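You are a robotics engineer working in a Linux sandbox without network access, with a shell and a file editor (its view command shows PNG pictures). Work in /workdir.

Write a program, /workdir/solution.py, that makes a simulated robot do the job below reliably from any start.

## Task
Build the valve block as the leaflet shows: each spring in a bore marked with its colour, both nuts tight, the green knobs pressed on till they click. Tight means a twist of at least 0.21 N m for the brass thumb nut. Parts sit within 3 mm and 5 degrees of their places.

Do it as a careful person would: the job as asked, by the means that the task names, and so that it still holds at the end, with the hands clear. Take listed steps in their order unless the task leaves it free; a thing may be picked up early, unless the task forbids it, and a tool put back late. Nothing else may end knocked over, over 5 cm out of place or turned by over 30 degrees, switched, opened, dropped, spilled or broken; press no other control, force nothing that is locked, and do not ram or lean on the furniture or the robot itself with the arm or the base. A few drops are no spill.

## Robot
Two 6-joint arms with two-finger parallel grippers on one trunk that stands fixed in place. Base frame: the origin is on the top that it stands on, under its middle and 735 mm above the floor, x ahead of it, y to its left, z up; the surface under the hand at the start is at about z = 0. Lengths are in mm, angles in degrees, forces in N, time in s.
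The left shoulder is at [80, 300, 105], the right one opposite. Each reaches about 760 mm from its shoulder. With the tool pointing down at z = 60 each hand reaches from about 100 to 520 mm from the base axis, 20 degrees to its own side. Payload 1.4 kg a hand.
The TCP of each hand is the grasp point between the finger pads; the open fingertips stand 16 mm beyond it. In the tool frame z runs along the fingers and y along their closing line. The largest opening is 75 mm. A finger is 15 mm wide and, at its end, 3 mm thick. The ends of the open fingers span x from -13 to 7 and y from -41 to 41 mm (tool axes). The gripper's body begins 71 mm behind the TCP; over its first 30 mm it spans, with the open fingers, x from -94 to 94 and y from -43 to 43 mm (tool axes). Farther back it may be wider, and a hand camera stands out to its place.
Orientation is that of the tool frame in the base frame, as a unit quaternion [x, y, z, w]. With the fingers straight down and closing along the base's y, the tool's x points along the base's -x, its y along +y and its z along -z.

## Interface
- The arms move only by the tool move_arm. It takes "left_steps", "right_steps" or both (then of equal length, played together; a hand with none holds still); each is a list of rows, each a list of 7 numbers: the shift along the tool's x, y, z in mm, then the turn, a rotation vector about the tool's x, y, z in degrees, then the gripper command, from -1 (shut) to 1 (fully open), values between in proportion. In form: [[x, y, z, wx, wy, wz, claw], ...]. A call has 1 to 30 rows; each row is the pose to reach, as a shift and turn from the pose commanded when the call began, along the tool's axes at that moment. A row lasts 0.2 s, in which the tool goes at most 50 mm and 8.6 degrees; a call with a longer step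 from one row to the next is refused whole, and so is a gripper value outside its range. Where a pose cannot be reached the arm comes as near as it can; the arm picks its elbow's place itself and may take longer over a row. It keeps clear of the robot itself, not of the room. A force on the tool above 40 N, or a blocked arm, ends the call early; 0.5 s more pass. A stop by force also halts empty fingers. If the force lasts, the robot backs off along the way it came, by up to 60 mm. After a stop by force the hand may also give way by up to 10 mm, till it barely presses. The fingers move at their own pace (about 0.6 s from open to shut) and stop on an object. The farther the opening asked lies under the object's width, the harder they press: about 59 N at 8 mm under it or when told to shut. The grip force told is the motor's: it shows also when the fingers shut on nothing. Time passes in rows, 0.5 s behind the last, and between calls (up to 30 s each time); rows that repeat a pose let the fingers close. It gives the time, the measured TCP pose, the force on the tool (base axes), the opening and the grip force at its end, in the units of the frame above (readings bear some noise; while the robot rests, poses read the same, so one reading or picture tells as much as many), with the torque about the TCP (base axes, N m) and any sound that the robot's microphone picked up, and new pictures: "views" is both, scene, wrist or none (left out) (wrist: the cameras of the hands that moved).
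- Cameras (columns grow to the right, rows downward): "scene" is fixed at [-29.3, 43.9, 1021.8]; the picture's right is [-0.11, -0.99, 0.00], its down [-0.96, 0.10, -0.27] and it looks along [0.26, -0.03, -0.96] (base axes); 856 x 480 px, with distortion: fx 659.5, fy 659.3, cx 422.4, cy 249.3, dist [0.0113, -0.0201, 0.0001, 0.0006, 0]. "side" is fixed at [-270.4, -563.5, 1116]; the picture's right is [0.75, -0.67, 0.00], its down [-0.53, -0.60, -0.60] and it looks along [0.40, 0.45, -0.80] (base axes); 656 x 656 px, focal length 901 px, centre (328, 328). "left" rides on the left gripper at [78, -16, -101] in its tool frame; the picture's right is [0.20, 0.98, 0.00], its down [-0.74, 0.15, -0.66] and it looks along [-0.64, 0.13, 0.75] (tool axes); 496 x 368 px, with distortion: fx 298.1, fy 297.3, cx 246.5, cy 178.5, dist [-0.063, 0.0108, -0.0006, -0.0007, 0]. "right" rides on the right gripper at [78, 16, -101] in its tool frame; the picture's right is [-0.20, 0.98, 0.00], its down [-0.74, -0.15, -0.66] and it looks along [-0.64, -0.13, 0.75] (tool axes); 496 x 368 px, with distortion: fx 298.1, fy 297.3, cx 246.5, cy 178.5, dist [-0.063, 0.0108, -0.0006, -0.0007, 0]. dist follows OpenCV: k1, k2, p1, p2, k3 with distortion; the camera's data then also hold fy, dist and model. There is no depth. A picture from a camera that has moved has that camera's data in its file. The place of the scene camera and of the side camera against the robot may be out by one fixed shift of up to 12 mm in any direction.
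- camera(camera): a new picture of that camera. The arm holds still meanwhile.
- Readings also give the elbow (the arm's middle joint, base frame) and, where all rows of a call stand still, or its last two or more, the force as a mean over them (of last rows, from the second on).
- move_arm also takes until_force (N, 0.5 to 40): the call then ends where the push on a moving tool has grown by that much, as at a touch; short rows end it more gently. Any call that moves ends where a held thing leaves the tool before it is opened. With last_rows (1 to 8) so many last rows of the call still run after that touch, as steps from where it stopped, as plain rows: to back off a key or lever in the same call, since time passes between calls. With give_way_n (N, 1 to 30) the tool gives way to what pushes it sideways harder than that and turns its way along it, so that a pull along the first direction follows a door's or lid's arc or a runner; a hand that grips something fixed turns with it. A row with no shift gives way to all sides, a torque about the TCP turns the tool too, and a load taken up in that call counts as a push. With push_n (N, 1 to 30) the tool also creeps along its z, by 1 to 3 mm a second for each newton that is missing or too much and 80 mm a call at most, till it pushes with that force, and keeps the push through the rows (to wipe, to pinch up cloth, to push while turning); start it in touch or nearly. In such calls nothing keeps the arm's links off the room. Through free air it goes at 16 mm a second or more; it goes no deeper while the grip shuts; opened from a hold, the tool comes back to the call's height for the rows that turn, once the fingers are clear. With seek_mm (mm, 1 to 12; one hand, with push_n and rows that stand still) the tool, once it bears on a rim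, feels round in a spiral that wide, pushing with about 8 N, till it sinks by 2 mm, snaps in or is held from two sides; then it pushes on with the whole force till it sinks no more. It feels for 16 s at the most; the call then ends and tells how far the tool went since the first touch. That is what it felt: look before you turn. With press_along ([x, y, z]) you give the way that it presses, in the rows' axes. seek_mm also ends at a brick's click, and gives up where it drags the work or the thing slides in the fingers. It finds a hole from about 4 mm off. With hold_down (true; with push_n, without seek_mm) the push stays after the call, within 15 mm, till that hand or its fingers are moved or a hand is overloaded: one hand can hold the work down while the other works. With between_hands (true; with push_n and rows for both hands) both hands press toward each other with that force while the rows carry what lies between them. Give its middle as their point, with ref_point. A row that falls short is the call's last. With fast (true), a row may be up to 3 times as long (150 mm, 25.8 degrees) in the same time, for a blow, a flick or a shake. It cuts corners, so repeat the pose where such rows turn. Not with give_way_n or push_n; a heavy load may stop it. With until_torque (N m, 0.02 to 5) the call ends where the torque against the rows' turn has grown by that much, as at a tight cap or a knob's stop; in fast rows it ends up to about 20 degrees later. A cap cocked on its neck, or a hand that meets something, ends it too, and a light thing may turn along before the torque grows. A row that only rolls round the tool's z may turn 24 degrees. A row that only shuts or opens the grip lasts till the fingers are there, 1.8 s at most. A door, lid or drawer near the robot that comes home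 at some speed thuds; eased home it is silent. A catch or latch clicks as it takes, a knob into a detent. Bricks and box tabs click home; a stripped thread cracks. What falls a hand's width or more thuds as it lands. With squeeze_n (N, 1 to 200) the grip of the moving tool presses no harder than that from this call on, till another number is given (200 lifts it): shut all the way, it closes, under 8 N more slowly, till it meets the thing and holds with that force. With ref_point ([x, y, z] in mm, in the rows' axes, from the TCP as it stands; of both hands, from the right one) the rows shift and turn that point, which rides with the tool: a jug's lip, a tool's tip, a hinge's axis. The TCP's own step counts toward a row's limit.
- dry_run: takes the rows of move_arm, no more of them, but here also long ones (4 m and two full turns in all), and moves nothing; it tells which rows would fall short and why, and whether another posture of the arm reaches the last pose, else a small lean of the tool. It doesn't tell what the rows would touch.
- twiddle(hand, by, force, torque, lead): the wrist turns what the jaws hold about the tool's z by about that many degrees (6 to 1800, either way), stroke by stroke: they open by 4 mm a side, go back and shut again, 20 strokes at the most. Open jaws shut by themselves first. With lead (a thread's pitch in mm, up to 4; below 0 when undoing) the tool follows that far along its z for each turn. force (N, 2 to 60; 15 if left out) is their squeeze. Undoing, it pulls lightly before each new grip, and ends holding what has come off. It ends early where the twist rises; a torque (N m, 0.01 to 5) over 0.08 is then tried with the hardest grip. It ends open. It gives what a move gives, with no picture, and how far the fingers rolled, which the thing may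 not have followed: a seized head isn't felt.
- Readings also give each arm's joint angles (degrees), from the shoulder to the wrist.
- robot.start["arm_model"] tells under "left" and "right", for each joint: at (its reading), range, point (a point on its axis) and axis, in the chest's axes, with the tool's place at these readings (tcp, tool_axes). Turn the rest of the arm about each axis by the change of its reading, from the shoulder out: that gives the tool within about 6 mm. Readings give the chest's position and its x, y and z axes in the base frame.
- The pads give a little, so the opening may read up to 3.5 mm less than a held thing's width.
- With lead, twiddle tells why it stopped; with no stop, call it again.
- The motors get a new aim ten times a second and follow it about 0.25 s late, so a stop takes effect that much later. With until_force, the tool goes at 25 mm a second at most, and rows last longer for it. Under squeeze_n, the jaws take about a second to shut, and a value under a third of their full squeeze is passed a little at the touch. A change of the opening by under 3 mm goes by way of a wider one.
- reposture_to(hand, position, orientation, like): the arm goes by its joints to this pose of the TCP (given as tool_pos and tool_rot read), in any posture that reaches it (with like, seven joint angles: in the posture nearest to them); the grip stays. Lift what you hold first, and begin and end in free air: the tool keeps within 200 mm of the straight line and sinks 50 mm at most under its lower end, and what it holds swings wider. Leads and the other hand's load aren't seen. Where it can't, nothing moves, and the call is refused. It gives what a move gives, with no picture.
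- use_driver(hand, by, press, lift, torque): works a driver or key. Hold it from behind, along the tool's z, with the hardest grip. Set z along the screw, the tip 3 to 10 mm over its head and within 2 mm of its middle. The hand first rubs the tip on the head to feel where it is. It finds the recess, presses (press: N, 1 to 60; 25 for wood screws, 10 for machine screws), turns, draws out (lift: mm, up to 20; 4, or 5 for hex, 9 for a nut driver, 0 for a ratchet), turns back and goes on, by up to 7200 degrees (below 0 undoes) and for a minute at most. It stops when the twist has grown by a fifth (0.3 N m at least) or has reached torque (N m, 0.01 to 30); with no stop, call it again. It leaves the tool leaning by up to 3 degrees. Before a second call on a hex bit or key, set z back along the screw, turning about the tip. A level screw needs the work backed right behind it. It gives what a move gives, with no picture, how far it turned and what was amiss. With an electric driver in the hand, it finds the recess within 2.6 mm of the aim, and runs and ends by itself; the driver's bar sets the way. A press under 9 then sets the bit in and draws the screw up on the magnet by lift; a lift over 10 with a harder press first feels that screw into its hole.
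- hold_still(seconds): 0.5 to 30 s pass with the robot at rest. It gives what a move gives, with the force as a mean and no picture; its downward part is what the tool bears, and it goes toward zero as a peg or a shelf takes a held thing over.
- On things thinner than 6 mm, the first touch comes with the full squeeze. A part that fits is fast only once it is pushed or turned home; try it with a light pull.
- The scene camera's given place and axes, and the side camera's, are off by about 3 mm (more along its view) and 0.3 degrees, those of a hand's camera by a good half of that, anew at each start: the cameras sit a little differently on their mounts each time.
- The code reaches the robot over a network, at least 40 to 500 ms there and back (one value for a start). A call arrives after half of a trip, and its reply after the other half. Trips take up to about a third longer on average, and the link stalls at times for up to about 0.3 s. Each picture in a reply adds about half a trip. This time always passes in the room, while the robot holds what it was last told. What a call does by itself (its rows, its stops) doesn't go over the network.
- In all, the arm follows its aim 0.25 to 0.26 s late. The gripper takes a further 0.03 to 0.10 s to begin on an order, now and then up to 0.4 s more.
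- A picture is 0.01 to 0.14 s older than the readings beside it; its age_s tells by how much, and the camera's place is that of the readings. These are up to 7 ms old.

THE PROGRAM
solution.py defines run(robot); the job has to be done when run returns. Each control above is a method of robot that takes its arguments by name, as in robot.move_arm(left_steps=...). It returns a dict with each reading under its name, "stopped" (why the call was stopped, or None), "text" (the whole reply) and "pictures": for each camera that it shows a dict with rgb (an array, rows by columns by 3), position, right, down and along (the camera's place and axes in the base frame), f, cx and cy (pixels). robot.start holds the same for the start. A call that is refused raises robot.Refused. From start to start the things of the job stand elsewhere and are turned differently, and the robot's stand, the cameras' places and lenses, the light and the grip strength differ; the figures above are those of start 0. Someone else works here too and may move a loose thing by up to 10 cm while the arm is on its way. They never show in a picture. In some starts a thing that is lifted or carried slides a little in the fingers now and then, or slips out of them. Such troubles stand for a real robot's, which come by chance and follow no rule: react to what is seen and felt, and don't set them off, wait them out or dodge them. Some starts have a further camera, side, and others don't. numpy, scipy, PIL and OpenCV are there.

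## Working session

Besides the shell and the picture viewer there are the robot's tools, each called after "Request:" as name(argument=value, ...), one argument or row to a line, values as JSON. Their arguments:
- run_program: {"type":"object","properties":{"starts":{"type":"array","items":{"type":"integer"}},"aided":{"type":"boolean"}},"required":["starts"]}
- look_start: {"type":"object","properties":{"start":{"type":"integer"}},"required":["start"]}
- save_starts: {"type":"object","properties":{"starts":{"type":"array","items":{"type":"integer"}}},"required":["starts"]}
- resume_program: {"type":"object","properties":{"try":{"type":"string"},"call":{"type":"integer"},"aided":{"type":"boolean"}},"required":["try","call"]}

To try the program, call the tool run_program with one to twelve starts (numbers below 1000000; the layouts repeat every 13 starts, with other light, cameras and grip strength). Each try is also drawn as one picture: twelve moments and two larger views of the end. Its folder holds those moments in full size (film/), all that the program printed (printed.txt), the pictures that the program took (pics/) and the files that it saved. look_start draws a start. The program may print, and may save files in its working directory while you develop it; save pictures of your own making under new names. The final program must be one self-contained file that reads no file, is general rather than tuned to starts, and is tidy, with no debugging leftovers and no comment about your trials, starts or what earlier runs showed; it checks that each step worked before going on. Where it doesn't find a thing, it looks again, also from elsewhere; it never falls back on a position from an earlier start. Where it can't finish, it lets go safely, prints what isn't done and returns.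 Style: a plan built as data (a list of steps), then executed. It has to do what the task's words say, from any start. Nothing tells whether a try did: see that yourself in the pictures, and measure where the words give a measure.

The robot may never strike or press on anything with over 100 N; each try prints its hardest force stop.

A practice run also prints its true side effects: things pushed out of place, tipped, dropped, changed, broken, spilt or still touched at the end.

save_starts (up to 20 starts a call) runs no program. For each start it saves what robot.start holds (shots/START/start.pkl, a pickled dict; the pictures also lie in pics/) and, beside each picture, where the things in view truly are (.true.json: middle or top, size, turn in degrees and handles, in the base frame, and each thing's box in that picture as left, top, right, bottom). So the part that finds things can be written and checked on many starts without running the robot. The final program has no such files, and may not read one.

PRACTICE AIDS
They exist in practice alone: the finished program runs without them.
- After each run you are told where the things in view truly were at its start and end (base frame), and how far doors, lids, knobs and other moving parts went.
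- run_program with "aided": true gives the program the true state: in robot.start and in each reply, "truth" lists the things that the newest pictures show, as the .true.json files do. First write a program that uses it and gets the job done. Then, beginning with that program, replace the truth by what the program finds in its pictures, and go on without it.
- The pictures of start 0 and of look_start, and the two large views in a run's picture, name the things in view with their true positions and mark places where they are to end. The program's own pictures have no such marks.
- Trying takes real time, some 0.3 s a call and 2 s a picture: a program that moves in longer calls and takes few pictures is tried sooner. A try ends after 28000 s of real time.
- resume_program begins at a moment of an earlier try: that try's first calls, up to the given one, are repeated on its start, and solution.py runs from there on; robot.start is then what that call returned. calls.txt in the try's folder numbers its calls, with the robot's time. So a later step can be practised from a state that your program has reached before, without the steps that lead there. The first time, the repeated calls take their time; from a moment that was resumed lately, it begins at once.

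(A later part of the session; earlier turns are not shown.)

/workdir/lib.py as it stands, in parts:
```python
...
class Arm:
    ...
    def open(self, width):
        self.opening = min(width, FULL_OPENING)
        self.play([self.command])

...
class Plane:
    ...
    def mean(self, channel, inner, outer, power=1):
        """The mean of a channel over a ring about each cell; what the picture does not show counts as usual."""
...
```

```bash
cd /workdir; grep -n "gasket', x" runs/029_start71/printed.txt | head; awk '/kind=.gasket/{f=1} f' runs/029_start71/printed.txt | cut -c1-200 | head -120
```

```text
177:Step(action='lay on', kind='gasket', x=0.0) call 214 t 414.3 632.6
Step(action='lay on', kind='gasket', x=0.0) call 214 t 414.3 632.6
  examine gasket [346.35 123.18  20.16] [(0.7, array([344.62, 122.96,  20.64]), array([-0.01,  0.07,  1.  ]), 86)] call 221
  examine cover [320.44 314.71  13.76] [(0.87, array([320.93, 313.62,  14.23]), array([-0.02,  0.07,  1.  ]), 105)] call 227
## relay cover [320.93 313.62  14.23] [-0.02  0.07  1.  ] -> [170. -60.   0.] [0. 0. 1.] call 227
  pick cover left merit 0.95 score 1.00 [321.03 313.17   8.25] tilt 0 yaw -75 gape 68 call 227
  sight cover 0.91 106 [ 0.01 -0.41 -0.49] [0.23 0.1  0.15]
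  width 49.7 55.9 [ 0.4   0.14 -1.39]
  grip 0.73 63 [-0.5  -0.1  -0.05] [0.   0.02 0.08] w 49.7 | slid 0.74 64 [-0.6  -0.07  0.07] -0.0
  grip 0.61 57 [ 1.1  -0.27  1.56] [-0.    0.44 -0.01] w 49.7 | slid 0.8 76 [0.08 0.14 3.42] -0.3
  examine cover [170.18 -60.95   6.  ] [(0.78, array([169.89, -59.77,   6.03]), array([-0., -0.,  1.]), -90)] call 240
  examine gasket [344.62 122.96  20.64] [(0.77, array([345.94, 122.19,  13.77]), array([-0.,  0.,  1.]), 86)] call 243
  pick gasket right merit 0.61 score 1.00 [345.94 122.18  12.77] tilt 16 yaw 86 gape 68 call 243
  sight gasket 0.89 134 [0.36 1.24 0.36] [0.24 0.01 0.03]
  width 49.3 22.4 [-0.24  0.33  3.26]
  grip 0.77 118 [-2.15  0.04 -1.31] [-0.07 -0.2  -0.11] w 49.3 | slid 0.78 119 [-2.2   0.06 -1.33] -0.3
  grip 0.89 136 [ 0.25  0.   -0.49] [-0.03  0.15 -0.04] w 49.3 | slid 0.88 135 [ 0.33  0.02 -0.62] 0.2
  body 0.81 130 [ 0.76  1.93 -0.81] [ 0.07 -0.1  -0.22]
  grip 0.84 127 [-0.01  0.01 -0.15] [-0. -0. -0.] w 49.3 | slid 0.86 130 [ 0.06  0.01 -0.27] 0.0
  over miss [-0.09 -0.17 -0.44] 0.09
  peck [ 0.  0. 24.] [ 0.1   0.75 24.47] [1.2, 0.7, 0.4]
  peck [ 0.1   0.75 14.  ] [ 0.64  1.12 13.95] [0.2, -0.2, 1.5]
  peck [0.64 1.12 3.5 ] [1.02 0.77 9.14] [1.5, -0.4, 8.0]
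  grip 0.86 131 [ 0.02  0.01 -0.07] [0.   0.05 0.  ] w 49.3 | slid 0.88 134 [ 0.06  0.02 -0.13] 0.1
  over miss [-0.39 -0.03 -0.48] 0.02
  peck [ 0.  0. 24.] [ 0.22  0.56 23.04] [0.7, 0.0, 0.9]
  peck [ 0.22  0.56 14.  ] [-0.01  0.86 13.63] [0.4, 0.4, 0.7]
  peck [-0.01  0.86  3.5 ] [0.25 1.09 8.79] [0.4, -0.2, 7.0]
  over miss [-0.5   0.21  0.43] 0.06
  peck [ 1.2  0.  24. ] [ 0.2   0.85 23.53] [1.3, 1.7, 0.9]
  peck [ 0.2   0.85 14.  ] [ 0.27  0.92 14.09] [0.6, -0.9, 0.3]
  peck [0.27 0.92 3.5 ] [0.36 0.77 9.28] [1.6, -0.2, 7.7]
  over miss [ 0.    0.09 -0.18] -0.04
  peck [-1.2  0.  24. ] [-1.24  0.03 23.63] [-0.6, 0.4, 1.0]
  peck [-1.24  0.03 14.  ] [-0.79  0.52 13.9 ] [0.2, -0.4, 0.1]
  peck [-0.79  0.52  3.5 ] [-0.42  0.78  8.8 ] [0.2, 0.0, 8.1]
  grip 0.88 134 [ 0.06  0.02 -0.07] [ 0.   -0.21  0.01] w 49.3 | slid 0.91 138 [ 0.13  0.02 -0.07] -0.3
  over miss [ 0.33 -0.12 -1.11] 0.08
  peck [ 0.  1. 24.] [ 0.09  1.5  23.18] [-0.1, -0.1, 0.9]
  peck [ 0.09  1.5  14.  ] [ 0.17  1.49 13.86] [1.1, -0.7, 1.4]
  peck [0.17 1.49 3.5 ] [0.43 1.64 8.94] [0.0, 0.8, 7.0]
  grip 0.87 132 [ 0.06 -0.02 -0.09] [ 0.01 -0.04 -0.  ] w 49.3 | slid 0.87 132 [ 0.1  -0.02 -0.12] -0.1
  over miss [-0.07  0.33 -1.32] -0.01
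  peck [ 0. -1. 24.] [ 0.22 -1.72 25.82] [-1.7, -1.1, 1.9]
  peck [ 0.22 -1.72 14.  ] [ 0.09 -0.89 16.59] [-0.5, -1.7, 5.2]
  peck [ 0.09 -0.89  3.5 ] [-0.34 -1.23 16.09] [-0.2, -0.8, 13.6]
  over miss [-0.03  0.67  0.78] 0.11
  peck [ 0.  0. 24.] [-0.68  0.87 24.42] [1.4, 0.1, 0.7]
  peck [-0.68  0.87 14.  ] [-0.71  1.38 16.31] [0.7, -0.3, 3.2]
  peck [-0.71  1.38  3.5 ] [0.08 1.02 9.1 ] [0.8, 0.4, 8.7]
  over miss [-0.36  0.03  0.15] -0.27
  peck [ 0.  0. 24.] [ 0.49 -0.13 23.78] [0.5, 0.3, 0.1]
  peck [ 0.49 -0.13 14.  ] [-0.39 -0.95 16.57] [-1.0, -1.4, 3.1]
  peck [-0.39 -0.95  3.5 ] [-0.64 -1.19 16.36] [-0.1, -0.7, 13.3]
  grip 0.12 19 [0.83 0.04 0.27] [-0.   -0.02 -0.01] w 49.3 | slid 0.86 126 [-0.12  0.04 -0.06] -7.5
  over miss [-0.29  2.46  0.46] 0.28
  peck [ 2.3  0.  24. ] [ 1.17  0.78 23.14] [-0.3, -2.2, -1.9]
  peck [ 1.17  0.78 14.  ] [ 1.09  1.33 13.18] [1.1, -1.2, 1.3]
  peck [1.09 1.33 3.5 ] [0.79 0.98 7.88] [0.4, -0.9, 4.5]
  grip 0.89 131 [-0.07 -0.03  0.01] [ 0.01 -0.    0.02] w 49.3 | slid 0.9 133 [-0.11 -0.04  0.09] -0.0
  over miss [-0.54 -0.74 -0.54] -0.19
  peck [-2.3  0.  24. ] [-1.47 -0.03 23.96] [-0.3, -0.6, 0.7]
  peck [-1.47 -0.03 14.  ] [-1.22 -0.34 13.46] [0.5, 0.2, 0.3]
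  peck [-1.22 -0.34  3.5 ] [-0.96  0.1   8.04] [1.3, 2.0, 7.2]
  over miss [-0.6  -0.33  0.5 ] -0.03
  peck [ 1.2  1.2 24. ] [ 1.25  0.46 30.31] [1.2, -0.5, 6.7]
  over miss [ 0.97 -1.17 -1.41] -0.11
  peck [-1.2 -1.2 24. ] [-1.17 -0.17 23.39] [-0.6, 0.3, 1.0]
  peck [-1.17 -0.17 14.  ] [-1.14  0.29 13.95] [-0.1, 0.3, 0.2]
  peck [-1.14  0.29  3.5 ] [-0.57  0.72  8.13] [0.7, 1.1, 7.5]
  grip 0.9 132 [ 0.02 -0.   -0.02] [ 0.01 -0.05  0.03] w 49.3 | slid 0.9 133 [-0.02 -0.01  0.04] -0.1
  over miss [ 0.03 -0.21  0.48] 0.03
  peck [ 1.2 -1.2 24. ] [ 0.67 -1.53 30.43] [-0.4, 1.1, 6.3]
  grip 0.86 127 [-0.01 -0.   -0.02] [ 0.01 -0.08  0.02] w 49.3 | slid 0.88 130 [-0.04 -0.01  0.01] -0.2
  over miss [-0.12  0.43  0.28] 0.02
  peck [-1.2  1.2 24. ] [-0.71  0.46 23.2 ] [0.2, 0.5, 0.5]
  peck [-0.71  0.46 14.  ] [-0.89  0.66 14.59] [-0.2, -0.2, 0.6]
  peck [-0.89  0.66  3.5 ] [-0.23  0.9   8.06] [1.1, 1.5, 6.5]
  over miss [ 0.52 -0.21  0.69] -0.03
  peck [ 3.4  0.  24. ] [ 4.18  0.85 30.78] [1.4, -0.3, 8.7]
  over miss [-0.47 -0.91  1.7 ] 0.09
  peck [-3.4  0.  24. ] [-2.96 -1.28 30.96] [-0.3, 1.6, 5.4]
lay on the gasket: the gasket would not go in
## TROUBLE call 352 gasket 0.0: the gasket would not go in
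lay on the gasket: there is no place to set the gasket down
## TROUBLE call 352 gasket 0.0: there is no place to set the gasket down
lay on the gasket: there is no place to set the gasket down
## TROUBLE call 352 gasket 0.0: there is no place to set the gasket down
lay on the gasket: there is no place to set the gasket down
## TROUBLE call 352 gasket 0.0: there is no place to set the gasket down
lay on the gasket: there is no place to set the gasket down
## TROUBLE call 352 gasket 0.0: there is no place to set the gasket down
lay on the gasket: there is no place to set the gasket down
## TROUBLE call 352 gasket 0.0: there is no place to set the gasket down
lay on the gasket: there is no place to set the gasket down
## TROUBLE call 352 gasket 0.0: there is no place to set the gasket down
lay on the gasket: there is no place to set the gasket down
## TROUBLE call 352 gasket 0.0: there is no place to set the gasket down
Stopped: could not lay on the gasket. Not done: lay on the gasket, lay on the cover, screw on the nut, screw on the nut, press on the knob, press on the knob, press on the knob, press on the knob.
While standing clear: there is no place to set the gasket down
SUMMARY left 8 calls 355 wall 1386 cpu 135 MB 273
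stock 6 2 2 8 1 1 2 4
relay cover [320.93 313.62  14.23] [-0.02  0.07  1.  ] -> [170. -60.   0.] [0. 0. 1.] call 227
TROUBLE call 352 gasket 0.0: the gasket would not go in
TROUBLE call 352 gasket 0.0: there is no place to set the gasket down
TROUBLE call 352 gasket 0.0: there is no place to set the gasket down
TROUBLE call 352 gasket 0.0: there is no place to set the gasket down
TROUBLE call 352 gasket 0.0: there is no place to set the gasket down
TROUBLE call 352 gasket 0.0: there is no place to set the gasket down
TROUBLE call 352 gasket 0.0: there is no place to set the gasket down
TROUBLE call 352 gasket 0.0: there is no place to set the gasket down
```

```bash
cd /workdir; cat > /tmp/a.py <<'E'
import re,glob,numpy as np
np.set_printoptions(precision=2,suppress=True,linewidth=170)
R={}
for s in (66,68,69,70,71,73,74,75,76,77):
    k=None
    for l in open(f'/workdir/runs/029_start{s}/printed.txt'):
        if l.startswith('  pick'): k=l.split()[1]; k='spring' if k in('red','blue') else k; pl=l.strip()
        m=re.match(r'  width (\S+) (\S+) \[(.*)\]',l)
        if m:
            g=np.array(m[3].split(),float); R.setdefault(k,[]).append(g)
            if abs(g[2])>2.8 or np.hypot(*g[:2])>1.5: print(s,pl[:90],g)
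for k,v in R.items(): v=np.array(v); print(k,len(v),v.mean(0),v.std(0),v.min(0),v.max(0))
E
python3 /tmp/a.py; grep -h -A3 'peck \[.* 14\.' runs/029_start{66,68,69,70,73,74,75,76,77}/printed.txt | grep '3.5 *\]' | cut -c1-100;  grep -h 'peck \[.* 2.5 *\] \[' runs/029_start{66,68,69,70,73,74,75,76,77}/printed.txt | cut -c1-100; grep -h 'height \(gasket\|cover\)' runs/029*/printed.txt
```

```text
66 pick knob right merit 0.97 score 0.97 [ 474. -448.    0.] tilt 0 yaw -20 gape 40 call 652 [ 0.65 -0.4   3.53]
70 pick liner right merit 0.83 score 0.80 [248. 140.   0.] tilt 8 yaw -40 gape 43 call 89 [-0.58  0.71  4.78]
71 pick gasket right merit 0.61 score 1.00 [345.94 122.18  12.77] tilt 16 yaw 86 gape 68 call [-0.24  0.33  3.26]
73 pick nut right merit 0.97 score 0.83 [ 486. -370.    0.] tilt 0 yaw -10 gape 45 call 411 [-0.56  0.11 -2.84]
73 pick knob left merit 0.97 score 0.98 [112. -96.   0.] tilt 0 yaw -80 gape 40 call 546 [-0.9  -0.45 -3.13]
74 pick liner right merit 0.92 score 0.90 [176. 126.   0.] tilt 0 yaw 150 gape 43 call 117 [-0.27 -0.36  3.16]
75 pick liner left merit 0.71 score 0.80 [520. 592.   0.] tilt 25 yaw 30 gape 43 call 99 [ 0.09 -0.95  6.32]
75 pick spool left merit 0.98 score 0.83 [270. -28.   5.] tilt 0 yaw -40 gape 25 call 180 [-0.92  1.21  1.06]
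75 pick nut left merit 0.98 score 0.79 [436.  92.   0.] tilt 0 yaw -30 gape 45 call 383 [-0.86 -0.08  3.68]
75 pick knob left merit 0.93 score 0.93 [424. -18.   0.] tilt 0 yaw -130 gape 40 call 585 [-1.2  -1.    1.46]
76 pick red spring left merit 0.63 score 0.93 [ 234. -206.   20.] tilt 25 yaw -70 gape 32 cal [-0.99  0.86 -3.65]
76 pick spool left merit 0.80 score 0.84 [ 286. -128.    5.] tilt 16 yaw -60 gape 25 call 168 [-0.66 -0.38  4.23]
76 pick knob left merit 0.79 score 0.96 [462. -30.   0.] tilt 16 yaw -40 gape 40 call 643 [ 0.42 -0.53  3.31]
77 pick knob left merit 0.90 score 0.96 [448.  62.   0.] tilt 8 yaw -30 gape 40 call 547 [-0.82  0.67 -5.84]
77 pick knob left merit 0.89 score 0.96 [464. 106.   0.] tilt 8 yaw -20 gape 40 call 564 [-0.39 -0.13 -5.71]
liner 40 [0.13 0.1  0.07] [0.44 0.43 1.62] [-1.06 -0.95 -1.86] [1.01 1.15 6.32]
spring 40 [ 0.04 -0.13 -0.08] [0.49 0.46 0.98] [-0.99 -0.91 -3.65] [0.98 0.86 1.59]
spool 40 [ 0.03  0.05 -0.01] [0.44 0.44 0.93] [-0.92 -1.28 -1.37] [0.87 1.21 4.23]
cover 15 [ 0.16 -0.27 -0.61] [0.52 0.28 1.34] [-0.79 -0.89 -2.43] [0.94 0.14 2.32]
gasket 11 [-0.08  0.12  0.29] [0.35 0.44 1.35] [-0.74 -1.03 -1.93] [0.45 0.61 3.26]
nut 18 [-0.21  0.13 -0.25] [0.49 0.35 1.62] [-0.99 -0.44 -2.84] [0.58 0.86 3.68]
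knob 32 [-0.25 -0.11 -0.33] [0.53 0.51 2.01] [-1.2  -1.17 -5.84] [0.95 0.81 3.53]
  peck [-0.62  1.77  3.5 ] [-0.44  1.57  3.26] [1.0, -2.7, 0.1]
  peck [-1.91 -0.8   3.5 ] [-1.88 -0.74  3.47] [2.7, -5.1, 1.4]
  peck [ 0.49 -0.26  3.5 ] [0.05 0.18 3.67] [-0.3, 0.4, 0.2]
  peck [0.55 0.1  3.5 ] [1.06 0.48 5.13] [0.2, 0.4, 4.7]
  peck [-0.22 -0.21  3.5 ] [-0.2  -0.18  4.91] [0.3, -1.0, 0.4]
  peck [-0.5   0.79  3.5 ] [-1.8   0.72  2.09] [-0.7, 0.0, -0.7]
  peck [0.66 0.73 3.5 ] [0.53 0.5  3.46] [-0.6, -0.5, 1.1]
  peck [0.24 0.12 3.5 ] [ 0.48 -0.    3.49] [1.3, -1.0, 1.0]
  peck [0.51 0.12 3.5 ] [0.78 0.2  2.38] [0.7, 0.1, 0.9]
  peck [ 1.9 -0.6  2.5] [ 2.67 -0.13  3.14] [0.8, 0.8, -1.4]
  peck [0.46 0.18 2.5 ] [1.04 0.05 3.64] [0.6, -0.3, -1.0]
  peck [ 0.11 -0.18  2.5 ] [-0.01 -0.32  3.71] [1.8, -1.4, -1.8]
  peck [-0.13  0.1   2.5 ] [-0.01  0.12  2.75] [-0.2, -0.2, -2.5]
  peck [-0.12  1.41  2.5 ] [-0.07  1.35  4.68] [0.2, 0.6, -1.9]
  peck [0.84 0.17 2.5 ] [0.71 0.92 2.63] [0.5, 0.7, -2.5]
  peck [ 1.57 -0.24  2.5 ] [ 1.5  -0.54  1.79] [1.5, -1.2, 0.7]
  peck [1.52 0.55 2.5 ] [1.79 0.24 3.03] [0.3, -0.2, -2.7]
  peck [1.22 0.13 2.5 ] [ 1.53 -0.01  2.03] [0.3, 0.0, -2.6]
  height gasket 0.71 105 [-0.37 -0.25  0.22]
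  height cover 0.94 48 [ 0.07 -0.1   0.13]
  height gasket 0.67 96 [ 0.1   0.54 -0.06]
  height cover 0.81 43 [ 0.08  0.1  -0.05]
  height gasket 0.79 117 [ 0.28 -0.03 -0.37]
  height cover 0.9 47 [ 0.09  0.06 -0.31]
  height gasket 0.81 118 [ 0.4  -0.02  0.39]
  height cover 0.91 39 [-0.    0.08  0.36]
  height gasket 0.79 122 [-0.31 -0.13  0.69]
  height gasket 0.82 122 [-0.53  0.21  0.02]
  height cover 0.85 44 [-0.03 -0.13  0.15]
  height gasket 0.59 86 [-0.49 -0.12 -0.14]
  height cover 0.84 43 [-0.01  0.11 -1.11]
  height gasket 0.72 108 [0.29 0.55 0.59]
  height cover 0.78 38 [ 0.1  -0.24 -0.05]
  height gasket 0.73 109 [-0.25 -0.04  0.15]
  height cover 0.96 51 [-0.14 -0.46 -0.53]
  height gasket 0.78 115 [0.42 0.29 0.39]
  height cover 0.85 44 [ 0.05 -0.26 -0.45]
```

```bash
cd /workdir; awk '/kind=.nut., x=100/{f=1} f' runs/029_start70/printed.txt | cut -c1-220 | head -40; grep -n 'nut (' runs/029_start70/printed.txt | head -3; echo; awk '/kind=.knob/{f=1} f' runs/029_start66/printed.txt | cut -c1-220 | grep -v -e '^  grip' -e '^  body' -e '^  left True' -e '^  right True' -e '^  push' -e peck -e 'over miss' -e spring -e spool -e liner -e gasket -e cover| head -70
```

```text
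Step(action='screw on', kind='nut', x=100.0) call 403 t 719.0 1090.4
screw on the nut: no hand can look at that place
## TROUBLE call 403 nut 100.0: no hand can look at that place
body [ 260.39 -200.78   50.  ] 89.77 ['red', 'blue', 'blue', 'red'] call 463
  left True [-0.14  0.44 -0.3   1.61  0.42 -2.77] [ 7.08 -3.59 -3.93] [-0.33 -1.06  0.  ]
  right True [-1.01  0.44 -0.4   2.41  2.62 -3.93] [10.13 -5.94 -7.11] [-0.2 -1.1  0. ]
  liner (226,-762,0 0.64 M) (226,-702,0 0.38 M)
  red spring 
  blue spring 
  spool (158,-310,0 0.20)
  gasket 
  cover 
  nut (140,-316,0 0.84)
  knob (404,-474,0 0.98) (346,-600,0 0.98) (446,-334,0 0.97) (202,-224,0 0.90)
## stock 6 2 2 5 1 1 2 4
Step(action='screw on', kind='nut', x=100.0) call 463 t 1203.7 1299.2
screw on the nut: no hand can look at that place
## TROUBLE call 463 nut 100.0: no hand can look at that place
body [ 260.39 -200.78   50.  ] 89.77 ['red', 'blue', 'blue', 'red'] call 521
  left True [-0.14  0.44 -0.3   1.61  0.42 -2.77] [ 7.08 -3.59 -3.93] [-0.33 -1.06  0.  ]
  right True [-1.01  0.44 -0.4   2.41  2.62 -3.93] [10.13 -5.94 -7.11] [-0.2 -1.1  0. ]
  liner (224,-762,0 0.60 M)
  red spring 
  blue spring 
  spool (384,-690,0 0.18 M) (158,-314,0 0.17)
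  gasket 
  cover 
  nut (140,-316,0 0.86)
  knob (404,-472,0 0.98) (346,-600,0 0.97) (446,-334,0 0.97) (202,-224,0 0.90)
## stock 5 2 2 6 1 1 2 4
Step(action='screw on', kind='nut', x=100.0) call 521 t 1417.4 1513.1
screw on the nut: no hand can look at that place
## TROUBLE call 521 nut 100.0: no hand can look at that place
body [ 260.39 -200.78   50.  ] 89.77 ['red', 'blue', 'blue', 'red'] call 579
  left True [-0.14  0.44 -0.3   1.61  0.42 -2.77] [ 7.08 -3.59 -3.93] [-0.33 -1.06  0.  ]
  right True [-1.01  0.44 -0.4   2.41  2.62 -3.93] [10.13 -5.94 -7.11] [-0.2 -1.1  0. ]
  liner (214,-766,0 0.61 M) (214,-704,0 0.36 M)
  red spring 
  blue spring 
  spool (412,-714,0 0.24 M) (158,-308,0 0.21 M)
10:  nut (418,-272,0 0.82) (140,-316,0 0.79) (316,-388,0 0.40)
246:  nut (140,-316,0 0.84)
261:  nut (140,-316,0 0.86)

Step(action='press on', kind='knob', x=np.float64(-57.0)) call 569 t 1456.1 1206.1
  pick knob right merit 0.97 score 0.98 [336. -44.   0.] tilt 0 yaw 40 gape 40 call 569
  sight knob 0.0 0 [0. 0. 0.] [0. 0. 0.]
  examine knob [336.  -44.    7.5] [] call 576
press on the knob: the knob is not where it was
## TROUBLE call 576 knob -57.0: the knob is not where it was
body [ 259.63 -100.68   50.  ] 89.92 ['red', 'blue', 'blue', 'red'] call 636
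  nut 
  knob (348,-124,0 0.98 M) (72,-172,0 0.97) (474,-448,0 0.97) (72,-418,0 0.88)
## stock 7 2 2 7 1 1 2 4
Step(action='press on', kind='knob', x=np.float64(-57.0)) call 636 t 1600.5 1692.7
  examine knob [ 348.  -124.     7.5] [(0.93, array([ 348.24, -124.02,    7.5 ]), array([0., 0., 1.]), 1)] call 640
  pick knob right merit 0.98 score 0.98 [ 348.23 -124.02    0.  ] tilt 0 yaw 31 gape 40 call 640
  sight knob 0.92 48 [ 1.47 -0.16  0.04] [ 0.02  0.   -0.  ]
  width 20.8 55.0 [-0.83  0.29 -1.08]
  height knob 0.94 49 [-0.49  0.11  1.21]
Step(action='press on', kind='knob', x=np.float64(-19.0)) call 652 t 1600.5 1762.0
  pick knob right merit 0.97 score 0.97 [ 474. -448.    0.] tilt 0 yaw -20 gape 40 call 652
  sight knob 0.94 49 [ 0.49  0.22 -0.34] [-0.   -0.02 -0.  ]
  width 20.9 54.7 [ 0.65 -0.4   3.53]
  height knob 1.0 51 [0.12 0.3  0.03]
Step(action='press on', kind='knob', x=np.float64(19.0)) call 668 t 1600.5 1798.1
  pick knob right merit 0.68 score 0.97 [  72. -172.    0.] tilt 16 yaw 70 gape 40 call 668
  sight knob 0.96 50 [-0.87  0.64  0.17] [-0.   -0.01  0.  ]
  width 20.4 55.4 [-0.62 -0.22  1.12]
  height knob 0.87 34 [ 0.24 -0.11  0.68]
Step(action='press on', kind='knob', x=np.float64(57.0)) call 684 t 1600.5 1841.2
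press on the knob: no hand can look at that place
## TROUBLE call 684 knob 57.0: no hand can look at that place
body [ 259.63 -100.68   50.  ] 89.92 ['red', 'blue', 'blue', 'red'] call 744
  nut 
  knob (72,-418,0 0.89) (296,-136,0 0.38 M)
## stock 6 2 2 7 1 1 2 5
Step(action='press on', kind='knob', x=np.float64(57.0)) call 744 t 1952.8 2044.5
  examine knob [  72.  -418.     7.5] [(0.95, array([  72.31, -418.53,    7.5 ]), array([-0., -0.,  1.]), -2)] call 748
## drag knob [  72.31 -418.53    0.  ] by [ -6.53 -49.57   0.  ] right tool z [ 0.    0.37 -0.93] call 748
  sight knob 1.0 41 [0.07 0.72 0.37] [-0.03 -0.01  0.  ]
  touch [ 1.75 -3.46  0.44] [0.3, -1.8, 9.4]
  dragged [ -1.65 -52.94  -6.69] [1.2, 1.6, -0.6]
  examine knob [  70.72 -470.75    7.87] [(0.95, array([  70.15, -423.49,    7.5 ]), array([0., 0., 1.]), -8)] call 758
  pick knob right merit 0.06 score 0.89 [  70.15 -423.49    0.  ] tilt 25 yaw -88 gape 31 call 758
press on the knob: the right arm was kept from its goal
## TROUBLE call 760 knob 57.0: the right arm was kept from its goal
Step(action='press on', kind='knob', x=np.float64(57.0)) call 760 t 1952.8 2145.6
  examine knob [  70.15 -423.49    7.5 ] [(0.98, array([  70.57, -423.35,    7.5 ]), array([-0., -0.,  1.]), 2)] call 764
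## drag knob [  70.57 -423.35    0.  ] by [ -6.53 -49.57   0.  ] right tool z [ 0.    0.37 -0.93] call 764
  sight knob 1.0 40 [0.16 1.14 0.34] [-0.03 -0.01 -0.  ]
  touch [ 1.15 -3.18  0.52] [-1.0, -1.2, 9.0]
  dragged [ -2.58 -54.64  -6.15] [0.8, 1.4, -0.6]
  examine knob [  68.14 -476.85    7.84] [(0.96, array([  68.38, -430.52,    7.5 ]), array([-0.,  0.,  1.]), -1)] call 774
  pick knob right merit 0.41 score 0.89 [  68.39 -430.52    0.  ] tilt 25 yaw -101 gape 40 call 774
  sight knob 0.75 39 [0.01 0.05 0.2 ] [-0.01 -0.01 -0.  ]
  width 20.8 55.1 [-0.16 -0.18  0.4 ]
  height knob 0.88 35 [-0.2  -0.28 -0.25]
The valve block is built.
SUMMARY left 0 calls 792 wall 3015 cpu 218 MB 292
stock 8 2 2 9 1 1 3 4
TROUBLE call 576 knob -57.0: the knob is not where it was
stock 7 2 2 7 1 1 2 4
TROUBLE call 684 knob 57.0: no hand can look at that place
stock 6 2 2 7 1 1 2 5
drag knob [  72.31 -418.53    0.  ] by [ -6.53 -49.57   0.  ] right tool z [ 0.    0.37 -0.93] call 748
TROUBLE call 760 knob 57.0: the right arm was kept from its goal
drag knob [  70.57 -423.35    0.  ] by [ -6.53 -49.57   0.  ] right tool z [ 0.    0.37 -0.93] call 764
```

```bash
cd /workdir; grep -A4 '^## drag' runs/*/printed.txt | cut -c1-230 | head -80
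```

```text
runs/029_start66/printed.txt:## drag knob [  72.31 -418.53    0.  ] by [ -6.53 -49.57   0.  ] right tool z [ 0.    0.37 -0.93] call 748
runs/029_start66/printed.txt-  sight knob 1.0 41 [0.07 0.72 0.37] [-0.03 -0.01  0.  ]
runs/029_start66/printed.txt-  touch [ 1.75 -3.46  0.44] [0.3, -1.8, 9.4]
runs/029_start66/printed.txt-  dragged [ -1.65 -52.94  -6.69] [1.2, 1.6, -0.6]
runs/029_start66/printed.txt-  examine knob [  70.72 -470.75    7.87] [(0.95, array([  70.15, -423.49,    7.5 ]), array([0., 0., 1.]), -8)] call 758
--
runs/029_start66/printed.txt:## drag knob [  70.57 -423.35    0.  ] by [ -6.53 -49.57   0.  ] right tool z [ 0.    0.37 -0.93] call 764
runs/029_start66/printed.txt-  sight knob 1.0 40 [0.16 1.14 0.34] [-0.03 -0.01 -0.  ]
runs/029_start66/printed.txt-  touch [ 1.15 -3.18  0.52] [-1.0, -1.2, 9.0]
runs/029_start66/printed.txt-  dragged [ -2.58 -54.64  -6.15] [0.8, 1.4, -0.6]
runs/029_start66/printed.txt-  examine knob [  68.14 -476.85    7.84] [(0.96, array([  68.38, -430.52,    7.5 ]), array([-0.,  0.,  1.]), -1)] call 774
```

```bash
cd /workdir; cat src/a_geom.py; cat build.py ed.py
```

```text
import collections
import contextlib
import copy
import functools
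import itertools
import math

import cv2
import numpy as np
from scipy import ndimage
from scipy.spatial.transform import Rotation

HANDS = ("left", "right")
UP = np.array([0.0, 0.0, 1.0])
DOWN = np.diag([-1.0, 1.0, -1.0])


# ---------------------------------------------------------------- geometry

def rot(vec):
    return cv2.Rodrigues(np.asarray(vec, float))[0]


def rot_vec(R):
    return Rotation.from_matrix(R).as_rotvec()


def rot_x(a):
    c, s = math.cos(a), math.sin(a)
    return np.array([[1, 0, 0], [0, c, -s], [0, s, c]])


def rot_y(a):
    c, s = math.cos(a), math.sin(a)
    return np.array([[c, 0, s], [0, 1, 0], [-s, 0, c]])


def rot_z(a):
    c, s = math.cos(a), math.sin(a)
    return np.array([[c, -s, 0], [s, c, 0], [0, 0, 1]])


def frame(R=np.eye(3), p=(0, 0, 0)):
    F = np.eye(4)
    F[:3, :3], F[:3, 3] = R, p
    return F


def shift(x=0.0, y=0.0, z=0.0):
    return frame(p=(x, y, z))


def inv(F):
    return frame(F[:3, :3].T, -F[:3, :3].T @ F[:3, 3])


def apply(F, points):
    return np.asarray(points, float) @ F[:3, :3].T + F[:3, 3]


def unit(v):
    return v / np.maximum(np.linalg.norm(v, axis=-1, keepdims=True), 1e-12)


def norm(v):
    return float(np.linalg.norm(v))


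def wrap(a):
    return (a + math.pi) % (2 * math.pi) - math.pi


def nudge(F, x):
    """F moved by x[:3] and turned by x[3:] about its own origin, both in the outer axes."""
    return frame(rot(x[3:6]) @ F[:3, :3], F[:3, 3] + x[:3])


def gap(A, B):
    """The nudge that takes A to B."""
    return np.r_[B[:3, 3] - A[:3, 3], rot_vec(B[:3, :3] @ A[:3, :3].T)]


def yaw_of(F):
    return math.atan2(F[1, 0], F[0, 0])


def tilt_of(F):
    return math.acos(min(1.0, abs(F[2, 2])))


def tool_down(p, yaw, pitch=0.0):
    """The tool at p, its camera looking toward yaw, its fingers leaning that way by pitch."""
    return frame(rot_z(yaw) @ rot_y(-pitch) @ DOWN, p)


# ---------------------------------------------------------------- kinematics

SIDE = {"left": 1.0, "right": -1.0}
UPPER_ARM, FOREARM, WRIST_DROP = 264.0, (245.0, 60.0), 74.0
WRIST_IN_TOOL = np.array([-44.0, 0.0, -166.25])
JOINT_LOW = np.radians([-148, -88, -88, -88, -88, -118])
JOINT_HIGH = np.radians([148, 118, 85, 88, 88, 118])
JOINT_YIELD = np.radians([0, 0.43, 0.1, 1.5, 1.5, 0]) / 300


def arm_base(hand):
    return np.array([60.0, 300.0 * SIDE[hand], 105.0])


def read_joints(hand, angles):
    a, s = angles, SIDE[hand]
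    return np.radians([-s * a[0], a[1], a[3] - 90, a[4] - 90, s * (a[5] - 90), s * a[6]]) + [0, 0, 0, math.pi / 2, 0, 0]


def chain(hand, q):
    """The tool's pose, and a point on each joint's axis with that axis."""
    R0 = rot_z(q[0])
    R1, R2, R3 = R0 @ rot_y(q[1]), R0 @ rot_y(q[1] + q[2]), R0 @ rot_y(q[1] + q[2] + q[3] - math.pi / 2)
    R4 = R3 @ rot_x(q[4])
    R5 = R4 @ rot_z(q[5]) @ DOWN
    p0 = arm_base(hand)
    p1 = p0 + 20.0 * R0[:, 0]
    p2 = p1 + UPPER_ARM * R1[:, 2]
    p3 = p2 + FOREARM[0] * R2[:, 0] + FOREARM[1] * R2[:, 2]
    p4 = p3 - WRIST_DROP * R3[:, 2]
    side = R0[:, 1]
    return (frame(R5, p4 - R5 @ WRIST_IN_TOOL), np.array([p0, p1, p2, p3, p4, p4]),
            np.array([UP, side, side, side, R3[:, 0], R4[:, 2]]))


def forward(hand, q):
    return chain(hand, q)[0]


def jacobian(hand, q):
    F, points, axes = chain(hand, q)
    return np.hstack([np.cross(axes, F[:3, 3] - points), axes]).T


def inverse(hand, F):
    """Joint angles for a tool pose, elbow up, or None where the arm is too short."""
    w = apply(F, WRIST_IN_TOOL) - arm_base(hand)
    q0 = math.atan2(w[1], w[0])
    M = rot_z(-q0) @ F[:3, :3] @ DOWN
    q4 = math.asin(max(-1.0, min(1.0, -M[1, 2])))
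    pitch, q5 = math.atan2(M[0, 2], M[2, 2]), math.atan2(M[1, 0], M[1, 1])
    r = math.hypot(w[0], w[1]) - 20.0 + WRIST_DROP * math.sin(pitch)
    z = w[2] + WRIST_DROP * math.cos(pitch)
    fore, d = math.hypot(*FOREARM), math.hypot(r, z)
    c = (d * d - UPPER_ARM ** 2 - fore ** 2) / (2 * UPPER_ARM * fore)
    if abs(c) > 0.995:
        return None
    bend = math.acos(c)
    q1 = math.atan2(r, z) - math.atan2(fore * math.sin(bend), UPPER_ARM + fore * c)
    q2 = bend - math.atan2(*FOREARM)
    return np.array([q0, q1, q2, pitch - q1 - q2 + math.pi / 2, q4, q5])


def flex(q):
    """How far the joints yield to the arm's own weight, unseen by the motors."""
    hand = -157 * math.sin(q[1] + q[2] + q[3] - math.pi / 2) - 22 * math.cos(q[5])
    fore = hand + FOREARM[0] * math.cos(q[1] + q[2]) + FOREARM[1] * math.sin(q[1] + q[2])
    sideways = -83 * math.sin(q[4]) + 22 * math.sin(q[5])
    return JOINT_YIELD * (0, fore + UPPER_ARM * math.sin(q[1]), fore, hand, sideways, 0)


def joint_margin(q):
    return -1.0 if q is None else float(min((q - JOINT_LOW).min(), (JOINT_HIGH - q).min()))


def read_pose(reply, hand):
    return frame(Rotation.from_quat(reply[hand + "_tool_rot"]).as_matrix(), reply[hand + "_tool_pos"])
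import sys,glob
# usage: build.py [--final] [extra files]  -> solution.py (dev build includes exp/dev.py); lib.py for offline use
mods=sorted(glob.glob('src/*.py')); args=sys.argv[1:]
cat=lambda fs:''.join(open(m).read().rstrip('\n')+'\n\n\n' for m in fs).rstrip('\n')+'\n'
open('lib.py','w').write(cat(mods+['exp/dev.py']))
if args[:1]==['--final']:
    txt=''.join(l for l in cat(mods).splitlines(True) if not l.rstrip().endswith('#dev'))
else: txt=cat(mods+['exp/dev.py']+args)
open('solution.py','w').write(txt)
def sub(f,a,b,n=1):
    import glob
    f=glob.glob('src/%s*.py'%f)[0] if len(f)==1 else f
    s=open(f).read(); assert a in s,(f,a); open(f,'w').write(s.replace(a,b,n))
def cut(f,a,b,new):
    import glob
    f=glob.glob('src/%s*.py'%f)[0] if len(f)==1 else f
    s=open(f).read(); i=s.index(a); j=s.index(b,i) if b else len(s); open(f,'w').write(s[:i]+new+s[j:])
```

```bash
cd /workdir; awk '/kind=.gasket/{f=1} f' runs/029_start69/printed.txt | cut -c1-200 | head -60 | grep -v -e '^  left True' -e '^  right True' -e spring -e spool -e liner; echo ======; awk '/kind=.cover/{f=1} f' runs/029_start72/printed.txt | cut -c1-200 | grep -v -e '^  left True' -e '^  right True' -e spring -e spool -e liner | head -36; echo =====;  awk '/kind=.nut/{f=1} f' runs/029_start68/printed.txt | cut -c1-200 | grep -v -e '^  left True' -e '^  right True' -e spring -e spool -e liner | head -40
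```

```text
Step(action='lay on', kind='gasket', x=0.0) call 214 t 412.5 625.4
  examine gasket [363.97 152.32  35.64] [(0.57, array([363.03, 151.61,  36.2 ]), array([0.01, 0.18, 0.98]), 89)] call 219
  examine cover [446.5  294.17  16.29] [(0.86, array([446.07, 294.81,  16.33]), array([0.03, 0.16, 0.99]), 10)] call 223
## relay cover [446.07 294.81  16.33] [0.03 0.16 0.99] -> [170. 140.   0.] [0. 0. 1.] call 223
  pick cover left merit 0.86 score 1.00 [445.87 293.87  10.41] tilt 0 yaw 10 gape 68 call 223
  sight cover 0.89 104 [ 1.04 -1.47 -0.  ] [-0.09 -0.17 -0.22]
  width 49.4 56.8 [ 0.75 -0.18 -2.04]
  grip 0.84 71 [-0.1  -0.14  0.21] [-0.01 -0.07 -0.1 ] w 49.4 | slid 0.85 72 [-0.27 -0.1   0.41] -0.2
  grip 0.73 62 [-0.05 -0.09  0.39] [-0.   -0.33 -0.06] w 49.4 | slid 0.78 66 [-0.65 -0.06  0.81] -0.4
  examine cover [169.89 138.88   6.  ] [(0.7, array([168.9 , 138.51,   5.81]), array([-0.03,  0.06,  1.  ]), 30)] call 238
  examine gasket [363.03 151.61  36.2 ] [(0.54, array([364.08, 150.71,  13.62]), array([-0., -0.,  1.]), 89)] call 243
  pick gasket left merit 0.74 score 1.00 [364.08 150.72  12.62] tilt 0 yaw -91 gape 68 call 243
  sight gasket 0.63 94 [-0.29 -0.76  0.92] [ 0.13 -0.13 -0.18]
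  width 49.2 20.9 [-0.51  0.41 -0.54]
  grip 0.65 83 [-0.31 -0.17  0.03] [-0.01  0.17 -0.01] w 49.2 | slid 0.66 85 [-0.3  -0.19  0.04] 0.3
  grip 0.66 84 [-0.01 -0.02 -0.06] [-0.01  0.11 -0.02] w 49.2 | slid 0.67 86 [ 0.04 -0.04 -0.13] 0.2
  body 0.79 116 [ 0.38 -0.22  0.03] [ 0.01 -0.11  0.23]
  grip 0.63 80 [ 0.13 -0.09 -0.1 ] [ 0.   -0.24 -0.02] w 49.2 | slid 0.65 81 [-0.03 -0.   -0.01] -1.1
  over miss [-0.47  0.28 -1.92] -0.05
  peck [ 0.  0. 24.] [ 2.26  0.98 29.41] [0.5, 0.7, 2.2]
  grip 0.17 21 [ 0.75 -0.12  0.2 ] [-0.   -0.05 -0.01] w 49.2 | slid 0.68 76 [-0.41  0.03  0.63] -9.3
  over miss [ 0.55 -0.23  3.52] 0.03
  peck [ 0.  0. 24.] [-0.31  0.35 30.52] [-1.2, 3.6, 1.2]
  over miss [-0.66  0.05  0.15] -0.07
  peck [ 1.2  0.  24. ] [ 1.41 -0.2  29.08] [1.5, -3.5, 3.4]
  over miss [-0.29 -0.18 -2.22] -0.01
  peck [-1.2  0.  24. ] [-2.04 -0.05 26.95] [0.3, -3.3, 5.6]
  peck [-2.04 -0.05 14.  ] [-6.21 -1.48 18.62] [-0.8, 0.5, 0.5]
  grip 0.25 28 [ 0.32 -0.12  0.13] [ 0.   -0.04 -0.01] w 49.2 | slid 0.69 75 [-0.53  0.03  0.64] -9.4
lay on the gasket: the left arm cannot reach its goal
## TROUBLE call 272 gasket 0.0: the left arm cannot reach its goal
  grip 0.75 81 [ 0.06 -0.02  0.09] [-0.03  0.08  0.02] w 49.2 | slid 0.76 83 [-0.   -0.04  0.19] 0.5
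body [260.21   0.85  50.  ] -90.11 ['red', 'blue', 'blue', 'red'] call 336
  gasket (215,281,-0 1.00 M)
  cover (170,140,1 1.00)
  nut (192,-56,0 0.77) (159,-191,0 0.95) (444,-528,13 0.57 M L)
  knob (134,48,0 0.99) (368,-108,0 0.98) (318,-82,0 0.98) (434,-252,0 0.97)
## stock 5 2 2 10 1 1 3 4
Step(action='lay on', kind='gasket', x=0.0) call 336 t 902.6 990.3
  examine gasket [215.22 281.25   0.74] [(0.63, array([215.79, 280.25,   0.49]), array([0., 0., 1.]), 30)] call 341
  pick gasket left merit 0.93 score 1.00 [215.79 280.24  -0.51] tilt 0 yaw 30 gape 68 call 341
  sight gasket 0.97 146 [0.   0.34 0.4 ] [ 0.14 -0.16  0.2 ]
  width 49.2 22.2 [0.06 0.61 0.81]
  grip 0.97 127 [-0.1  -0.23 -0.05] [-0.02  0.32  0.01] w 49.2 | slid 0.97 127 [-0.11 -0.23 -0.05] 0.4
  grip 0.93 122 [ 0.08  0.01 -0.07] [-0.01  0.03  0.01] w 49.2 | slid 0.95 124 [ 0.13 -0.   -0.16] 0.1
  body 0.75 109 [ 0.48  0.55 -0.12] [ 0.03 -0.16  0.19]
  grip 0.88 115 [-0.07  0.02 -0.04] [-0.    0.01  0.01] w 49.2 | slid 0.89 116 [-0.1   0.02 -0.  ] 0.0
  over miss [ 0.48 -0.1   1.64] 0.03
  peck [ 0.  0. 24.] [-0.3  -0.26 22.99] [0.7, -0.3, -1.2]
  peck [-0.3  -0.26 14.  ] [ 0.49 -0.26 14.48] [1.4, -3.2, -0.1]
  peck [ 0.49 -0.26  3.5 ] [0.05 0.18 3.67] [-0.3, 0.4, 0.2]
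  body 0.71 86 [1.01 0.54 0.77] [-0.13  0.01  0.15]
  height gasket 0.79 117 [ 0.28 -0.03 -0.37]
Step(action='lay on', kind='cover', x=0.0) call 356 t 1077.4 990.3
======
Step(action='lay on', kind='cover', x=0.0) call 290 t 895.2 847.4
  examine cover [427.75 -29.15  13.26] [(0.74, array([427.41, -31.12,  13.75]), array([-0.02,  0.06,  1.  ]), 95)] call 299
  pick cover left merit 0.75 score 1.00 [427.52 -31.51   7.77] tilt 8 yaw -85 gape 68 call 299
  sight cover 0.63 80 [1.84 1.18 0.21] [-0.24  0.05  0.22]
  width 49.8 54.9 [0.82 0.02 6.03]
  grip 0.64 60 [-1.61  0.07  0.53] [0.02 0.27 0.01] w 49.8 | slid 0.69 65 [-2.02  0.18  0.95] 0.2
## stopped stopped in row 10 (left hand): the held thing left the tool; the commanded pose is now the measured one call 305
lay on the cover: the cover slipped out of the left hand
## TROUBLE call 307 cover 0.0: the cover slipped out of the left hand
body [260.15 -50.36  50.  ] 89.99 ['red', 'blue', 'blue', 'red'] call 366
  gasket 
  cover (424,-41,8 1.00 M)
  nut (464,-364,0 0.80) (326,-184,0 0.71)
  knob (348,24,0 0.98) (130,-178,0 0.97) (192,-222,0 0.97)
## stock 4 2 2 8 1 1 2 3
Step(action='lay on', kind='cover', x=0.0) call 366 t 1051.3 1139.7
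  examine cover [424.11 -40.87  13.96] [(0.85, array([424.56, -41.23,  12.58]), array([-0.01,  0.07,  1.  ]), 95)] call 371
  pick cover right merit 0.94 score 1.00 [424.62 -41.63   6.59] tilt 0 yaw 95 gape 68 call 371
  sight cover 0.88 104 [ 0.7   0.56 -0.23] [ 0.06  0.13 -0.03]
  width 49.7 55.2 [3.05 2.22 9.02]
  grip 0.56 45 [-0.14 -0.08 -0.47] [-0.   -0.43  0.11] w 49.7 | slid 0.62 50 [-0.37 -0.02 -0.06] -1.1
  grip 0.54 44 [-0.02 -0.03  0.06] [-0.01 -0.21  0.08] w 49.7 | slid 0.59 48 [-0.22 -0.02  0.41] -0.6
  body 0.6 75 [-0.59  0.14 -0.13] [-0.11 -0.02  0.12]
  grip 0.54 44 [-0.01 -0.   -0.03] [-0.    0.01  0.03] w 49.7 | slid 0.59 48 [-0.22  0.03  0.33] -0.5
  over miss [0.48 0.5  5.48] -0.11
  peck [ 0.  0. 32.] [-1.57  0.08 31.  ] [-2.9, -2.6, -4.6]
  peck [-1.57  0.08 24.  ] [-0.82 -0.91 22.68] [0.4, 0.2, -2.5]
  peck [-0.82 -0.91 13.  ] [-0.51 -0.28 12.3 ] [-0.1, 0.1, -3.0]
  peck [-0.51 -0.28  2.5 ] [ 0.13 -1.18  7.46] [0.9, 2.7, 4.7]
  grip 0.56 45 [ 0.03 -0.03 -0.04] [-0.   -0.09  0.01] w 49.9 | slid 0.6 49 [-0.24  0.    0.44] -0.7
  over miss [ 0.56 -0.05  5.89] -0.09
  peck [ 0.  0. 32.] [-1.17 -0.08 32.78] [0.1, -0.8, -3.5]
  peck [-1.17 -0.08 24.  ] [-0.96 -0.81 23.02] [-0.2, 1.1, -2.2]
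  peck [-0.96 -0.81 13.  ] [-0.74 -1.05 12.67] [-0.5, 0.9, -2.6]
  peck [-0.74 -1.05  2.5 ] [ 0.19 -0.99  7.67] [1.7, 2.4, 5.9]
  over miss [ 0.34  0.86 11.13] 0.04
=====
Step(action='screw on', kind='nut', x=-100.0) call 346 t 1161.8 1197.5
  pick nut right merit 0.98 score 0.89 [ 249.62 -344.94    0.  ] tilt 0 yaw -14 gape 45 call 346
  sight nut 0.87 48 [0.16 0.86 0.21] [ 0.01 -0.03  0.  ]
  width 26.6 36.4 [ 0.58  0.36 -0.77]
  grip 0.76 25 [-0.25  0.16  0.04] [0.01 0.   0.  ] w 26.6 | slid 0.91 32 [-2.81  0.06  2.26] -5.5
  grip 0.91 31 [-0.14  0.14  0.26] [0.01 0.01 0.  ] w 26.6 | slid 0.97 33 [-1.15  0.12  1.37] -1.4
  body 0.91 180 [ 0.59  1.34 -0.76] [ 0.08 -0.    0.06]
  grip 0.82 28 [-0.01  0.03  0.06] [ 0. -0.  0.] w 26.6 | slid 0.94 33 [-2.28 -0.06  1.76] -6.2
  body 0.96 177 [ 0.46  1.66 -0.88] [0.01 0.01 0.08]
  over miss [-0.05  0.16  0.21] 0.15
  peck [ 0.  0. 24.] [-0.78 -0.37 24.82] [1.5, -0.6, 0.6]
  peck [-0.78 -0.37 20.  ] [-1.14 -0.24 22.83] [3.0, 3.2, 5.1]
  body 0.86 180 [ 0.13  1.57 -0.48] [ 0.07 -0.01  0.07]
  height nut 0.84 46 [-0.17  0.33  0.72]
  swing right 0 [  57.71 -177.71] call 357
  body 0.89 177 [-0.41  1.5  -0.59] [0.06 0.02 0.21]
## stopped stopped in row 4 (right hand): the held thing left the tool; the commanded pose is now the measured one call 473
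screw on the nut: the right arm was stopped in row 4 (right hand): the held thing left the tool; the commanded pose is now the measured one
## TROUBLE call 474 nut -100.0: the right arm was stopped in row 4 (right hand): the held thing left the tool; the commanded pose is now the measured one
body [259.4  -99.31  50.  ] 89.92 ['red', 'blue', 'blue', 'red'] call 532
  gasket 
  cover 
  nut (166,-350,0 0.72)
  knob (128,-156,0 0.98) (344,-436,0 0.98) (438,-16,0 0.96) (448,-64,0 0.96)
## stock 6 2 2 7 1 1 2 4
Step(action='screw on', kind='nut', x=-100.0) call 532 t 1596.7 1695.3
  body 0.76 287 [-0.75  0.71  0.55] [0.01 0.07 0.05]
  height nut 0.59 65 [ 0.16 -0.09 -7.17]
  swing right 0 [  57.71 -177.71] call 535
  body 0.86 178 [-0.08  1.54 -0.58] [ 0.04 -0.01  0.09]
   twist 1 0.26 0.32 
   twist 2 0.4 0.41 
   twist 3 0.49 0.4 
   twist 4 0.48 0.39 
   twist 5 0.48 0.45 
  tight after turns 0.0
  body 0.81 95 [-0.3   1.37 -0.2 ] [-0.01 -0.04  0.18]
  height nut 0.75 41 [-0.44 -0.01 -1.31]
Step(action='screw on', kind='nut', x=100.0) call 547 t 1596.7 1749.0
  pick nut right merit 0.90 score 0.72 [ 166. -350.    0.] tilt 0 yaw -60 gape 45 call 547
```

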